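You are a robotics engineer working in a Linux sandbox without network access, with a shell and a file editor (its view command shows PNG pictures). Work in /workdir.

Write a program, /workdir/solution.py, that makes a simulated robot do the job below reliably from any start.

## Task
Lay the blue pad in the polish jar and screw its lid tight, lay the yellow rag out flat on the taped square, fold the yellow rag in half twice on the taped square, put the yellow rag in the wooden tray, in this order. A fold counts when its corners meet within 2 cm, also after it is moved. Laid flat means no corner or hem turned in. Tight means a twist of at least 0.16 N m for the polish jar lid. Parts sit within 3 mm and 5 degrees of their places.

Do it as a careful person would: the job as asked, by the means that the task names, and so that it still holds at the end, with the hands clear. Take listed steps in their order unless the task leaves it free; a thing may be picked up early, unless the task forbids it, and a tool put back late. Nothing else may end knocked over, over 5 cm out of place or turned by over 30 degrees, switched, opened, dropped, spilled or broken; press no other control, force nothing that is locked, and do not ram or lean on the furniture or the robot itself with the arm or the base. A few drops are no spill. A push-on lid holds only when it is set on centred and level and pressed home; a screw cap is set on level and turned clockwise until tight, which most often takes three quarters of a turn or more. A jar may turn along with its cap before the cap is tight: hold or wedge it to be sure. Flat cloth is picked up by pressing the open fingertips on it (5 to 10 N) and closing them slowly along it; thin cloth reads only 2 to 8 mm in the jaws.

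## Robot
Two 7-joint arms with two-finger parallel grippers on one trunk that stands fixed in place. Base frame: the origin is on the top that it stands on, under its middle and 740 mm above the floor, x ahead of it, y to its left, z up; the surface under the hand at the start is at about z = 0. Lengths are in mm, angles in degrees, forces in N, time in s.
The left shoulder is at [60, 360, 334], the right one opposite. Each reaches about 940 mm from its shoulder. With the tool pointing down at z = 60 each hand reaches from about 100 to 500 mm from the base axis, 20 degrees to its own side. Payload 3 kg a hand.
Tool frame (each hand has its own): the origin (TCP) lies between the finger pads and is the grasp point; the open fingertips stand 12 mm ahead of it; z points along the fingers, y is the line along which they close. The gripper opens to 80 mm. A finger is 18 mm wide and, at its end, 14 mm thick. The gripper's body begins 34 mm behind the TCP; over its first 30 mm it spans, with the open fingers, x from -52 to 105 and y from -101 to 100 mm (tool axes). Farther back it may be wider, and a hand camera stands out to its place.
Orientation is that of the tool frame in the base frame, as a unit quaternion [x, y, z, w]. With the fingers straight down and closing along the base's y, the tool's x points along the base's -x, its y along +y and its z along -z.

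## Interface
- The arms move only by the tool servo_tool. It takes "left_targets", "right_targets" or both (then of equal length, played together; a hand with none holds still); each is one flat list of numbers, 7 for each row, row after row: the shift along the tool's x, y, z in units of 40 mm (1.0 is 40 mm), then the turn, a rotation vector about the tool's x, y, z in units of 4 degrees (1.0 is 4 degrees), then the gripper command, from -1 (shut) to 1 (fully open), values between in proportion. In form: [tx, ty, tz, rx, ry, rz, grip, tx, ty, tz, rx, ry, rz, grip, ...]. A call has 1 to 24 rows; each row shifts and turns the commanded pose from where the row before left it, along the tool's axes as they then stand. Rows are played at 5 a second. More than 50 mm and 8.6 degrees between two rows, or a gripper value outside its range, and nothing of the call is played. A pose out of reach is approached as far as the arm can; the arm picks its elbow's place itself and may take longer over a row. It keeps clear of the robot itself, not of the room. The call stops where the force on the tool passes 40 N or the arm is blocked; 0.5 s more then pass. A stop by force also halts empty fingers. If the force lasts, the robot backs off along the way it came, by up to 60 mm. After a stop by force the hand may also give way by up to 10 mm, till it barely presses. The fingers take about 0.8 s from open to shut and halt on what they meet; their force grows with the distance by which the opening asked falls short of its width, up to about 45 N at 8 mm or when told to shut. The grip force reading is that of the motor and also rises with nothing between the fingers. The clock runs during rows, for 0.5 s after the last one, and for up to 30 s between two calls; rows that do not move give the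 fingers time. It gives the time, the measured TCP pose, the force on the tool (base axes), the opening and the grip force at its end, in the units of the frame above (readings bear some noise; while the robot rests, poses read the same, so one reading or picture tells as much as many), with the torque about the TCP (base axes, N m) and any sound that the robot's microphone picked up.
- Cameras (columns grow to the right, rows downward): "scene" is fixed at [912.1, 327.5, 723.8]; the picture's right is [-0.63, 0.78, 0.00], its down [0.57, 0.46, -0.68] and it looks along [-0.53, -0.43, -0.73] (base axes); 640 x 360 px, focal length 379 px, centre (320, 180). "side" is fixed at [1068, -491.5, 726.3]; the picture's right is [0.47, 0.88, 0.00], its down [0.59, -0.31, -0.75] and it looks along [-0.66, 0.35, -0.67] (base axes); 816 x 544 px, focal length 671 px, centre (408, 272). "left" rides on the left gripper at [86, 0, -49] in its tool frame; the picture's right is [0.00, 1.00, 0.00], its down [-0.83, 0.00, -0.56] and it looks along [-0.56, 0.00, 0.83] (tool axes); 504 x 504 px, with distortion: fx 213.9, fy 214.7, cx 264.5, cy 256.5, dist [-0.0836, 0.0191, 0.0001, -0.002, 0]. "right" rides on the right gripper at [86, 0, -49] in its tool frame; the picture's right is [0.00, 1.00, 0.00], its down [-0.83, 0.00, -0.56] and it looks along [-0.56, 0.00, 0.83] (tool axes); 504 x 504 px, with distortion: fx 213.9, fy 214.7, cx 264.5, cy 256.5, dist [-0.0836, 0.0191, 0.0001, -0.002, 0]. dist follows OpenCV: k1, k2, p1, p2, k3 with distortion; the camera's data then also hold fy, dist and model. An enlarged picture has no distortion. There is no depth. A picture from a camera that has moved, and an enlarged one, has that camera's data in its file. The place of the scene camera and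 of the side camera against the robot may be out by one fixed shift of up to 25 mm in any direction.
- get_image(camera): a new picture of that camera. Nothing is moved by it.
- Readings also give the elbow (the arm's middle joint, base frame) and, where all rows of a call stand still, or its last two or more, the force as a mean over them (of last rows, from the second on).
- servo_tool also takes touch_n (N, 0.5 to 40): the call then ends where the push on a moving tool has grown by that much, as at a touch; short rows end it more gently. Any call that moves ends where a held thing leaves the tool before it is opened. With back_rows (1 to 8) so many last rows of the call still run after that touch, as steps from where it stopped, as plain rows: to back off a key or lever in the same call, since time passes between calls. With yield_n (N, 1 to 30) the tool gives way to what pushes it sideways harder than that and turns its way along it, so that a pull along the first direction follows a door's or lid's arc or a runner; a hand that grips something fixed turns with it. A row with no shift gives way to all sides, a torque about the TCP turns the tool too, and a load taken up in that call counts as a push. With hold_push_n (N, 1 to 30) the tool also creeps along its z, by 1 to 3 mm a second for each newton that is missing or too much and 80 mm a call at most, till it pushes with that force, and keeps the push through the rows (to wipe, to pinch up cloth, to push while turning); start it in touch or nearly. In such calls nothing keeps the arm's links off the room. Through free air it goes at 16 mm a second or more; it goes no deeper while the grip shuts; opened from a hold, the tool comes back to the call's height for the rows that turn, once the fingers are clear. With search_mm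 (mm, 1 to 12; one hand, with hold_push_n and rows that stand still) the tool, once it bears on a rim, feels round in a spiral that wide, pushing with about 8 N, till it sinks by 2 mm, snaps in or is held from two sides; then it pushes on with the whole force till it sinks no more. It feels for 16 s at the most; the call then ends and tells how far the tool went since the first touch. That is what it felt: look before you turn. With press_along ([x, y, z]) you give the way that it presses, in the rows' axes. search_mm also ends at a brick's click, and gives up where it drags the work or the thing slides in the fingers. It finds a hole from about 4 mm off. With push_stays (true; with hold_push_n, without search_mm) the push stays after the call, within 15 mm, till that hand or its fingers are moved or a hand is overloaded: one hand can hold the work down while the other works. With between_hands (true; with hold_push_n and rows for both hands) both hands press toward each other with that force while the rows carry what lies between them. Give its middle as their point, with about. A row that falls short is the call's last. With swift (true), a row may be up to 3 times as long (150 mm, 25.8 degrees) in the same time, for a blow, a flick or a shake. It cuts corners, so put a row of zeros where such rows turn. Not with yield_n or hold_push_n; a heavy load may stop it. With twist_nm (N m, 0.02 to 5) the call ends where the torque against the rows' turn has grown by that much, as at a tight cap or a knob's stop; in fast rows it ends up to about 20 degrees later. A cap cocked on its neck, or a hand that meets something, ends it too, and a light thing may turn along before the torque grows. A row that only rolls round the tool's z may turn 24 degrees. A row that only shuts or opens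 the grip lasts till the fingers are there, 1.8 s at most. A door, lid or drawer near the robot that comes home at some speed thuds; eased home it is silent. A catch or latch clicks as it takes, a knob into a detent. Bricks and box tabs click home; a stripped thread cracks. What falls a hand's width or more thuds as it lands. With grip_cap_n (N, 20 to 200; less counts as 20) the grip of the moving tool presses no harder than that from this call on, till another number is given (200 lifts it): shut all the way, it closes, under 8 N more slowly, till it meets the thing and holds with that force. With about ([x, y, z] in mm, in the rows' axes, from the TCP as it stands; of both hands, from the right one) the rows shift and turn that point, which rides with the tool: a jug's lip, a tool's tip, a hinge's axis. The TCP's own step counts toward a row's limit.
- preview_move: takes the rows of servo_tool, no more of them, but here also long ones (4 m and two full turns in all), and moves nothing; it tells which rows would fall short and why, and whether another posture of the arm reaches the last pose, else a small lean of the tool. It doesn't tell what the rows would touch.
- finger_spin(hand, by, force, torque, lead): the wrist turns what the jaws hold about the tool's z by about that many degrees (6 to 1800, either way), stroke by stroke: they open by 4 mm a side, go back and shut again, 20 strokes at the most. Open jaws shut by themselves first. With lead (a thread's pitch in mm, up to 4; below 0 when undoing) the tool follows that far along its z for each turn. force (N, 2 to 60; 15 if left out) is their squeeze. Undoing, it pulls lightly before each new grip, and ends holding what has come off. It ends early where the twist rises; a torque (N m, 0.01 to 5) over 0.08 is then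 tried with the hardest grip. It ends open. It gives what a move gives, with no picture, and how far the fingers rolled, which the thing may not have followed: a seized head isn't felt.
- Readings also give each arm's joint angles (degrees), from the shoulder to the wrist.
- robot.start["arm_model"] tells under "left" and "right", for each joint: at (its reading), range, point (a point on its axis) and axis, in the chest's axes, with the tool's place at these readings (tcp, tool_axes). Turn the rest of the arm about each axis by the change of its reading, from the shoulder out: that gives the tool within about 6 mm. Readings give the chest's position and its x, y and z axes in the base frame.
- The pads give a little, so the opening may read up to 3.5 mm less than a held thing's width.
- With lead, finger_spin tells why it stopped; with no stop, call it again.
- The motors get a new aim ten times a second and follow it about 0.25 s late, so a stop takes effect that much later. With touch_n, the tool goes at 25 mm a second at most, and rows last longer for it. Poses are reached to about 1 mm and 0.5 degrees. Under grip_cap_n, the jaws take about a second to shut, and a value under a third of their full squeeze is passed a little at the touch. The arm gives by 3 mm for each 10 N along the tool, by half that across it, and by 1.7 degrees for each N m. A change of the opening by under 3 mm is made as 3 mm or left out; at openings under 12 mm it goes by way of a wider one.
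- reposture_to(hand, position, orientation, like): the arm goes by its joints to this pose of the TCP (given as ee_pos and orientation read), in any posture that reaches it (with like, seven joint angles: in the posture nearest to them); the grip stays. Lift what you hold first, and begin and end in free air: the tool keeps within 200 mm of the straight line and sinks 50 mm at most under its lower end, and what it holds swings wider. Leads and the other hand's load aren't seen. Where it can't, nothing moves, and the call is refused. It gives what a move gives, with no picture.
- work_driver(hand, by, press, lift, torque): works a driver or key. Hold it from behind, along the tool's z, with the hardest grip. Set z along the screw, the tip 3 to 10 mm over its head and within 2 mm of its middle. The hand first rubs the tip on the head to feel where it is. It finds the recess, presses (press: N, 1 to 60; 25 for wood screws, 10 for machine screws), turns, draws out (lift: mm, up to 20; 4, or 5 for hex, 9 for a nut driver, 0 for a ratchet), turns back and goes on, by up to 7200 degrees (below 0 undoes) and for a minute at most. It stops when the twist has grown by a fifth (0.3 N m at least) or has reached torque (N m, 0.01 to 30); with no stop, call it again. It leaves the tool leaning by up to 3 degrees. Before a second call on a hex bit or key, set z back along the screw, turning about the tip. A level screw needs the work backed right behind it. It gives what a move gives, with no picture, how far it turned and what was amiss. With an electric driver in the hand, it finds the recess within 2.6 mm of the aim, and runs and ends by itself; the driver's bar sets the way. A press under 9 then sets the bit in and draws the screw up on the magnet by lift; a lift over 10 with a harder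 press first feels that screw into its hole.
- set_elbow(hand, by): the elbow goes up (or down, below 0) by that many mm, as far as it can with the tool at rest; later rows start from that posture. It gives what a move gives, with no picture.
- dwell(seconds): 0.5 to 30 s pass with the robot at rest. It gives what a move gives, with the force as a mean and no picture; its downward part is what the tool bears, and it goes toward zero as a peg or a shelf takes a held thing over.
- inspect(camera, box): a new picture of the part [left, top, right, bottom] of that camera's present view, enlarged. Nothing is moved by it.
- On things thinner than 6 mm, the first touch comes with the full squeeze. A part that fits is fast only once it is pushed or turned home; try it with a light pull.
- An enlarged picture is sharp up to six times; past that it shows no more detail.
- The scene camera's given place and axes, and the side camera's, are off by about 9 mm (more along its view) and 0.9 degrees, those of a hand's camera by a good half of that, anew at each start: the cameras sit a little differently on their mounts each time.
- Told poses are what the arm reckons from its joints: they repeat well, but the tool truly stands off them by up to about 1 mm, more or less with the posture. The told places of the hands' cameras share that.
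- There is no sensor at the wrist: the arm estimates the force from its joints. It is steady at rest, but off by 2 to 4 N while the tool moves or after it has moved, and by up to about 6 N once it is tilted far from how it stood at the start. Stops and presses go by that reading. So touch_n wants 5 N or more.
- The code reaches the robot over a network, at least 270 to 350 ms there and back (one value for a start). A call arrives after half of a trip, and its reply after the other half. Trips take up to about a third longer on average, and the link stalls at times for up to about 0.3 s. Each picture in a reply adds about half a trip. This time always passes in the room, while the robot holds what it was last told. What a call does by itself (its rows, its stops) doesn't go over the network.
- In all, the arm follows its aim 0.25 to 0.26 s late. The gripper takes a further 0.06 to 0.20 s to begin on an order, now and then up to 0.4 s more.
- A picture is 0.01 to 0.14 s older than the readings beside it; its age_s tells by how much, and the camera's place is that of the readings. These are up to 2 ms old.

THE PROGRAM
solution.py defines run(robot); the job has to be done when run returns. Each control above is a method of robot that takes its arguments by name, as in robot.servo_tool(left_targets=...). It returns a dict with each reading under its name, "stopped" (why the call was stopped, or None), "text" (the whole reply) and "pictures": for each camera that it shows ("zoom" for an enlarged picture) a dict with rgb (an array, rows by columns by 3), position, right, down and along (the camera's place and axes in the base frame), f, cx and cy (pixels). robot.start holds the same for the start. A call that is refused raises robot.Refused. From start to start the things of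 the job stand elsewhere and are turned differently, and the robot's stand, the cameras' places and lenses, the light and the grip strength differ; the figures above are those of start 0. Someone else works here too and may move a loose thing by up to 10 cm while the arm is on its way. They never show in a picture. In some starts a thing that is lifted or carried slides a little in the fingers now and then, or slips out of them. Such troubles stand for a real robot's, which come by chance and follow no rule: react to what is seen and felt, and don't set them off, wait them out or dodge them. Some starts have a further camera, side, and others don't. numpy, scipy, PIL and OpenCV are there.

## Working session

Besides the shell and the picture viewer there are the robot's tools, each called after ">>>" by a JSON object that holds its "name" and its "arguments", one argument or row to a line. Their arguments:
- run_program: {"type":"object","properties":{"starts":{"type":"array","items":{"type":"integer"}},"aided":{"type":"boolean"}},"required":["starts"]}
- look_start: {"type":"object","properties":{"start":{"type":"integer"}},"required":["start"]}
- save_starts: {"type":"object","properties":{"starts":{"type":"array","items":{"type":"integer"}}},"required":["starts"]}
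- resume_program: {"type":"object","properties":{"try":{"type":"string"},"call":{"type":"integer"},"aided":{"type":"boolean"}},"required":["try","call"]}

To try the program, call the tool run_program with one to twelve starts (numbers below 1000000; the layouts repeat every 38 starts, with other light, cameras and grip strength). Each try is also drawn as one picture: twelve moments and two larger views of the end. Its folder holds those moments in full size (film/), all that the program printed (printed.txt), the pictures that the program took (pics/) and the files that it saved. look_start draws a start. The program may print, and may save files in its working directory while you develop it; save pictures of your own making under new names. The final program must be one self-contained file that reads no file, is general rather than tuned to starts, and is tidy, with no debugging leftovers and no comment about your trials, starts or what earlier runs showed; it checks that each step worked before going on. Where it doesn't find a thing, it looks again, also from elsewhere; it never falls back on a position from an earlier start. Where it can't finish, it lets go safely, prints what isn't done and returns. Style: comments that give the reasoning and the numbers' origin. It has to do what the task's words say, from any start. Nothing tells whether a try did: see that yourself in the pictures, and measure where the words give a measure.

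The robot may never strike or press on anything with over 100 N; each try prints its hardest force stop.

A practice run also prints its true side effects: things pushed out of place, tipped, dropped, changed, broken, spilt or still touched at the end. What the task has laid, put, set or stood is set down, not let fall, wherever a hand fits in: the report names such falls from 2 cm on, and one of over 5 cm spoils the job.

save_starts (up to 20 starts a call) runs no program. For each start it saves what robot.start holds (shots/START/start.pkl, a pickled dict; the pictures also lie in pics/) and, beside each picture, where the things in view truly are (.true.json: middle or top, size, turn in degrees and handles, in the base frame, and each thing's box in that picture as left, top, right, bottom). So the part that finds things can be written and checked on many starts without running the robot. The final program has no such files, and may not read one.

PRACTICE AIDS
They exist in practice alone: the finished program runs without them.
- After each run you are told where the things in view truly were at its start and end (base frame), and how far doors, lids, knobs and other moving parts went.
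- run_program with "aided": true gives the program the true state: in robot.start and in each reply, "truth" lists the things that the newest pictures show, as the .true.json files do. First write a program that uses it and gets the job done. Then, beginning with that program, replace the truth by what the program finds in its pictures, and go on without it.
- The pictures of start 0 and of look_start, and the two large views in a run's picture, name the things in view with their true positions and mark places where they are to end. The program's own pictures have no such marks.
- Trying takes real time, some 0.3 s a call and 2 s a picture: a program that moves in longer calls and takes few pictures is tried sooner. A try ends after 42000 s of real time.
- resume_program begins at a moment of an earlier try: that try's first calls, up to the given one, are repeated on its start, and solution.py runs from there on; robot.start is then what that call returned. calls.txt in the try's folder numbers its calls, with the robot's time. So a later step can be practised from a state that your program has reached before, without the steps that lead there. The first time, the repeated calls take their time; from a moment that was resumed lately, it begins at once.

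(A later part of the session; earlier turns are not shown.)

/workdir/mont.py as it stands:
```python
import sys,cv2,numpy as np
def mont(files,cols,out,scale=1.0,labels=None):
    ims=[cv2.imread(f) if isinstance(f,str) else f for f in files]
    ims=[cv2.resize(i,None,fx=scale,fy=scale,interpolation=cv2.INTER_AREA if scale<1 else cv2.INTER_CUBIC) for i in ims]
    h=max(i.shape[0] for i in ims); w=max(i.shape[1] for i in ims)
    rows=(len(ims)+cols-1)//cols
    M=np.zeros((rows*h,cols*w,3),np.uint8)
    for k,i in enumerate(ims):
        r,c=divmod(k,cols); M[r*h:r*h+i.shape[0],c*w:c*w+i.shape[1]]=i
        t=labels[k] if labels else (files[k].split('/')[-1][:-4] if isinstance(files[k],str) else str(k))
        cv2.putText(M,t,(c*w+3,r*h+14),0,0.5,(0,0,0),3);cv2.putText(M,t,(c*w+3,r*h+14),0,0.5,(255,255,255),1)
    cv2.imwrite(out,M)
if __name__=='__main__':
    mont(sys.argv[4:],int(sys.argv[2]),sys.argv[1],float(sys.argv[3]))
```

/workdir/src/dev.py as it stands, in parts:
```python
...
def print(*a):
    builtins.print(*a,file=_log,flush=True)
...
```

View /workdir/runs/035_start3/film.png

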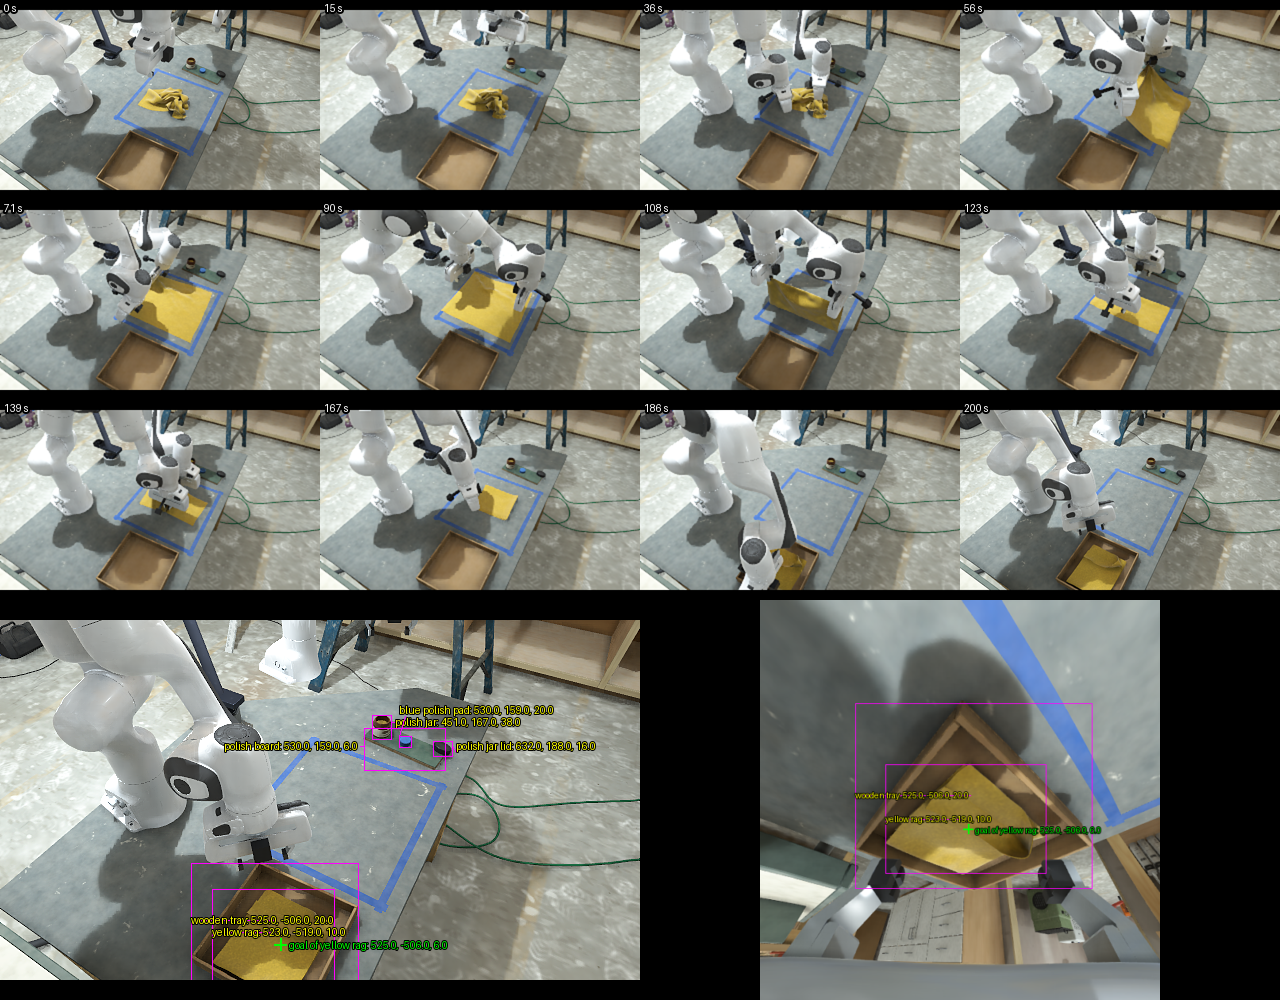

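```bash
cd /workdir; cat src/e18.py; cat src/tape.py; cat pm.py; ls runs/033_start0/pics | head -40
```

```text
def foldB(g,C,w1,sh=0,roll=0):
    C=C[:,:2]; n=(C[2]+C[3])/2; f=(C[0]+C[1])/2; u=unit(f-n); v=np.array([-u[1],u[0]]); a=bearing(u); n=n+14*u+sh*v; f=f-14*u+sh*v
    pinch4(g,{'left':(n,a,0,w1,None),'right':(f,a+180,0,w1,None)},6,8,'P1')
    hf=length(f-n)/2; m=np.array([480,-90.])
    g.follow([dict(right=(at(f,200),),left=(at(n,200),),step=25),dict(right=(at([480+hf,-140],200),down(180)),left=(at([480-hf,-140],200),down(0)),step=25)])
    return lay2(g,{'right':(m+[hf,0],down(180),0),'left':(m-[hf,0],down(0),0)},np.array([0,1.]),230,173,roll,'F1',22)
def fold2e(g,C,inset,bias,d0=8,d1=30,wg=44,wc=42,h=30,zc=25,hi=14):
    u=unit(C[0]+C[1]-C[2]-C[3]); v=np.array([-u[1],u[0]]); a=bearing(v); mid=C.mean(0)+u*bias
    cre=mid+v*(165.5-inset); hem=mid+v*(hi+3.5)
    print('  F1',offs(at2(C),u))
    go(g,[dict(right=(at(hem-v*60,130),down(a),wg),left=(at(cre+v*60,130),down(a+180),wc))]); g.move(right=(at(hem,85),),left=(at(cre,60),))
    P=pinch3(g,{'left':(cre,a+180,0,wc,None)},5,8,'PC')
    q=length(cre-hem); pl=P['left'][0]; back=q-np.sqrt(q*q-(h*.8)**2); out=['wc%.1f'%g.width('left')]
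    def rep(tag):
        K=corners(g); out.append('%s %d/%d f%d n%d sk%d'%(tag,376-length(K[0]-K[3]),372-length(K[1]-K[2]),(K[1]-K[0])[:2]@u,(K[3]-K[2])[:2]@u,(K[2]+K[3]-K[0]-K[1])[:2]@v/2)); return K
    both=lambda d,z,w=None,**k:dict(left=(pl+at(v*d,h),),right=(at(hem+v*(back+d),z),None,w),**k)
    g.follow([both(0,85,step=8),both(d0,85,step=8,rest=1)]); K=rep('seed'); d=d0+d1
    g.follow([both(d0,zc,step=15),both(d,zc,step=6,rest=1)]); rep('guide')
    g.follow([both(d+2*(i+1),zc,w) for i,w in enumerate((32,20,0))]+[dict(right=(None,),rest=3)]); d+=6
    rep('w%.1f'%g.width('right')); print('  G',' | '.join(out))
    dz=-12
    pr=at(hem+v*(d+back*.2),55+dz); pl=at(pl[:2]+v*d,55)
    g.follow([dict(right=(pr,),left=(pl,),step=10,rest=1)])
    return layfold2(g,pr,pl,167,dz)
def at2(C): return np.column_stack([C[:,:2],np.zeros(len(C))])
def campose(p,hgt,yaw,pitch):
    R=down(yaw,pitch); a=R@np.array([-.559,0,.829]); return np.asarray(p,float)-a*hgt/-a[2]-R@np.array([86,0,-49.]),R
def jarpics(g):
    T={t['name']:t for t in g.robot.start['truth']}
    g.move(left=(*campose([540,160,0],330,0,30),80)); g.robot.get_image(camera='left')
    for n,z in (('polish jar',110),('blue polish pad',100),('polish jar lid',100)):
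        c=np.array(T[n]['centre'],float); g.move(left=(at(c,z),down(-90)))
        V=View(g.robot.get_image(camera='left')['pictures']['left']); p=V.project(c); r=55*214/length(c-V.pos)
        g.robot.inspect(camera='left',box=[int(x) for x in np.clip([p[0]-r,p[1]-r,p[0]+r,p[1]+r],0,503)])
def table_colour(view):
    """The mean colour of the grey top in this picture: the camera's white balance."""
    colours = view.plan(Grid((480, -100), (200, 350), 5)).reshape(-1, 3)
    grey = np.ptp(colours, axis=1) < 0.3 * colours.max(axis=1)
    colour = np.median(colours[grey], axis=0) if grey.sum() > 50 else np.ones(3)
    return colour / colour.mean()


def blueness(colours):
    """Of white-balanced colours: the top reads 0, tape and pad 0.2, rag and wood -0.3."""
    return (colours[..., 2] - colours[..., 0]) / (colours.sum(-1) + 15)


class Square:
    """The taped square: four strips, each a line normal . p = offset on the top."""

    def __init__(self, angles, offsets):
        self.angles, self.offsets = np.array(angles, float), np.array(offsets, float)

    @property
    def normals(self):
        return heading(self.angles)

    @property
    def corners(self):
        n, d = self.normals, self.offsets
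        return np.array([np.linalg.solve(n[[i - 1, i]], d[[i - 1, i]]) for i in range(4)])

    @property
    def centre(self):
        return self.corners.mean(axis=0)

    @property
    def yaw(self):
        return float(np.mean(self.angles - [0, 90, 180, 270]))

    def margin(self, points):
        """How far the outermost point lies inside the middle line of the tape."""
        return float((self.offsets - np.asarray(points)[:, :2] @ self.normals.T).min())


def find_square(views):
    """A first fit: the turn at which the blue on the top falls into two pairs of lines."""
    grid = Grid((450, -150), (330, 450), 3)
    blue = sum((blueness(v.plan(grid)) > 0.1).astype(int) for v in views)
    points = grid.place(np.argwhere(blue >= 2))
    if len(points) < 500:
        return None
    best = (0, None)
    for yaw in np.arange(-45, 45, 1.0):
        score, lines = 0, []
        for normal in heading([yaw, yaw + 90]):
            counts = np.bincount((points @ normal + 1500).astype(int), minlength=3000)
            counts = ndimage.gaussian_filter1d(counts.astype(float), 6)
            first = counts.argmax()
            score += counts[first]
            counts[max(first - 150, 0):first + 150] = 0
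            score += counts.max()
            lines.append(sorted([first - 1500, counts.argmax() - 1500]))
        if score > best[0]:
            (x0, x1), (y0, y1) = lines
            best = (score, Square(yaw + np.array([0, 90, 180, 270]), [x1, y1, -x0, -y0]))
    return best[1]


def tape_marks(view, square):
    """Where the middle of each strip shows in a picture: (directions, strip numbers)."""
    across = np.arange(-30, 30.1, 1.0)
    corners, marks, strips = square.corners, [], []
    for i, normal in enumerate(square.normals):
        along = np.linspace(corners[i], corners[(i + 1) % 4], 40)[4:-4]
        points = along[:, None] + across[None, :, None] * normal
        colours = view.sample(np.dstack([points, np.zeros(points.shape[:2])]))
        for row, colour in zip(points, colours):
            blue = blueness(colour)
            on = np.flatnonzero(blue > blue.max() / 2)
            if blue.max() < 0.13 or not 13 <= len(on) <= 26 or np.ptp(on) >= len(on):
                continue
            a, b = on[0], on[-1]
            if a < 6 or b > len(across) - 7:
                continue
            # Bare top must show on both sides, or a finger or the rag shifts the middle.
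            beside = colour[[a - 6, b + 6]]
            bright = beside.sum(-1)
            if np.abs(blueness(beside)).max() > 0.05 or bright.min() < 0.8 * bright.max():
                continue
            weight = np.clip(blue[a - 5:b + 6] / blue.max() - 0.2, 0, 0.6)
            marks.append([*(weight @ row[a - 5:b + 6] / weight.sum()), 0.0])
            strips.append(i)
    if not marks:
        return np.zeros((0, 3)), np.zeros(0, int)
    return view.flat_pixels(view.project(marks)), np.array(strips)


def calibrate(views, square):
    """Fits both hand cameras' mounts and the square, so that every picture shows the
    tape in the same place. `views` maps a hand to its pictures."""
    mounts = np.zeros((2, 6))
    spread = np.array([0.5, 0.5, 0.5, 5.0, 5.0, 10.0])  # about the stated error of a mount
    for _ in range(2):
        seen = [(k, v, *tape_marks(v, square)) for k, hand in enumerate(HANDS) for v in views[hand]]

        def misfit(x):
            lines, errors = Square(x[12:16], x[16:20]), []
            for k, view, flat, strips in seen:
                view.remount(x[6 * k:6 * k + 6])
                spots = view.on_plane(flat)
                off = (spots[:, :2] * lines.normals[strips]).sum(-1) - lines.offsets[strips]
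                errors.append(off * 350 / np.linalg.norm(spots - view.pos, axis=1))
            return np.concatenate(errors + [(x[:12].reshape(2, 6) / spread).ravel() * 0.5])

        fit = least_squares(misfit, np.r_[mounts.ravel(), square.angles, square.offsets],
                            loss="soft_l1", f_scale=0.7)
        mounts, square = fit.x[:12].reshape(2, 6), Square(fit.x[12:16], fit.x[16:20])
        errors = misfit(fit.x)[:-12]
    return dict(zip(HANDS, mounts)), square, errors
import sys,glob,cv2
from mont import mont
# pm.py run starts(comma) kind idx(comma) cols scale [crop l,t,r,b]
run,S,kind,idx,cols,sc=sys.argv[1:7]; crop=[int(x) for x in sys.argv[7].split(',')] if len(sys.argv)>7 else None
F=[];L=[]
for s in S.split(','):
    fs=[f for f in sorted(glob.glob(f'runs/{run}_start{s}/pics/*_{kind}.png')) if '/000_' not in f]
    for i in idx.split(','):
        try: f=fs[int(i)]
        except IndexError: continue
        im=cv2.imread(f)
        if crop: im=im[crop[1]:crop[3],crop[0]:crop[2]]
        F.append(im); L.append(f's{s} '+f.split('/')[-1][:3])
mont(F,int(cols),'/tmp/a.png',float(sc),L)
000_left.json
000_left.png
000_right.json
000_right.png
000_scene.json
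000_scene.png
000_side.json
000_side.png
002_left.json
002_left.png
005_left.json
005_left.png
006_zoom.json
006_zoom.png
008_left.json
008_left.png
009_zoom.json
009_zoom.png
011_left.json
011_left.png
013_zoom.json
013_zoom.png
029_zoom.json
029_zoom.png
049_zoom.json
049_zoom.png
052_zoom.json
052_zoom.png
054_zoom.json
054_zoom.png
```

```bash
cd /workdir; python - <<'E'
from PIL import Image
ims=[]
for s in (0,1,13):
    for n in ('002_left','006_zoom','009_zoom','012_zoom'):
        im=Image.open(f'runs/033_start{s}/pics/{n}.png').convert('RGB'); print(im.size,end=' '); ims.append(im.resize((400,400)))
W=Image.new('RGB',(1600,1200))
for i,im in enumerate(ims): W.paste(im,(i%4*400,i//4*400))
W.save('/tmp/a.png')
E
```

```text
(504, 504) (504, 504) (504, 504) Traceback (most recent call last):
  File "<stdin>", line 5, in <module>
    fp = builtins.open(filename, "rb")
FileNotFoundError: [Errno 2] No such file or directory: 'runs/033_start0/pics/012_zoom.png'
```

View /tmp/a.png

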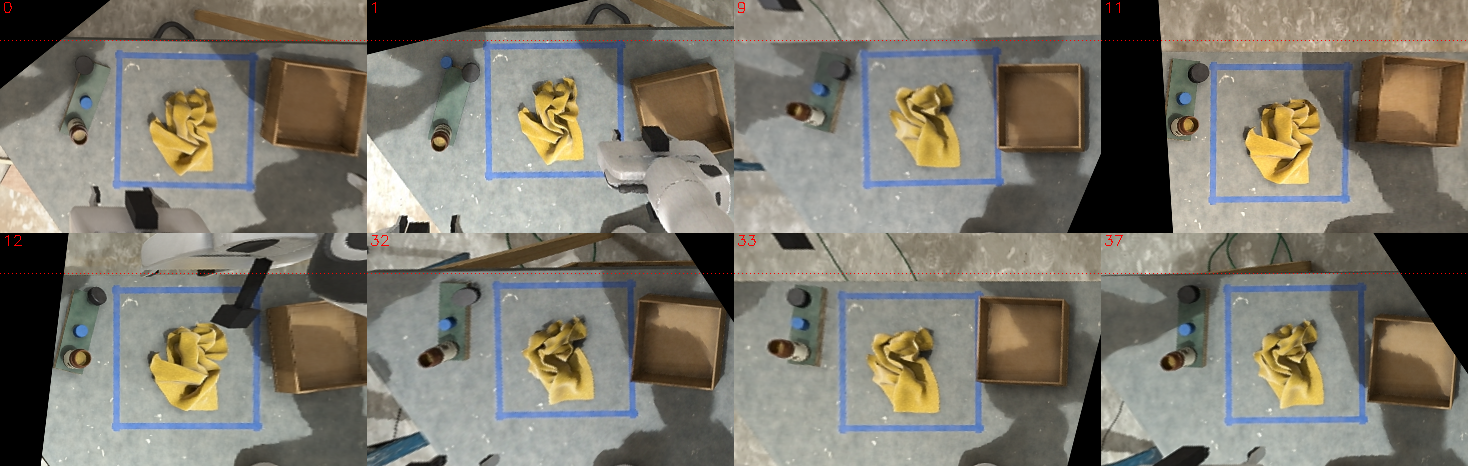

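```bash
cd /workdir; python - <<'E'
from PIL import Image
import glob
ims=[]
for s in (0,1,13):
    z=sorted(glob.glob(f'runs/033_start{s}/pics/*_zoom.png'))[:3]
    for f in [f'runs/033_start{s}/pics/002_left.png']+z:
        im=Image.open(f).convert('RGB'); print(im.size,end=' '); ims.append(im.resize((400,400)))
W=Image.new('RGB',(1600,1200))
for i,im in enumerate(ims): W.paste(im,(i%4*400,i//4*400))
W.save('/tmp/a.png')
E
```

```text
(504, 504) (504, 504) (504, 504) (504, 504) (504, 504) (504, 504) (504, 504) (504, 504) (504, 504) (504, 504) (504, 504) (504, 504) 
```

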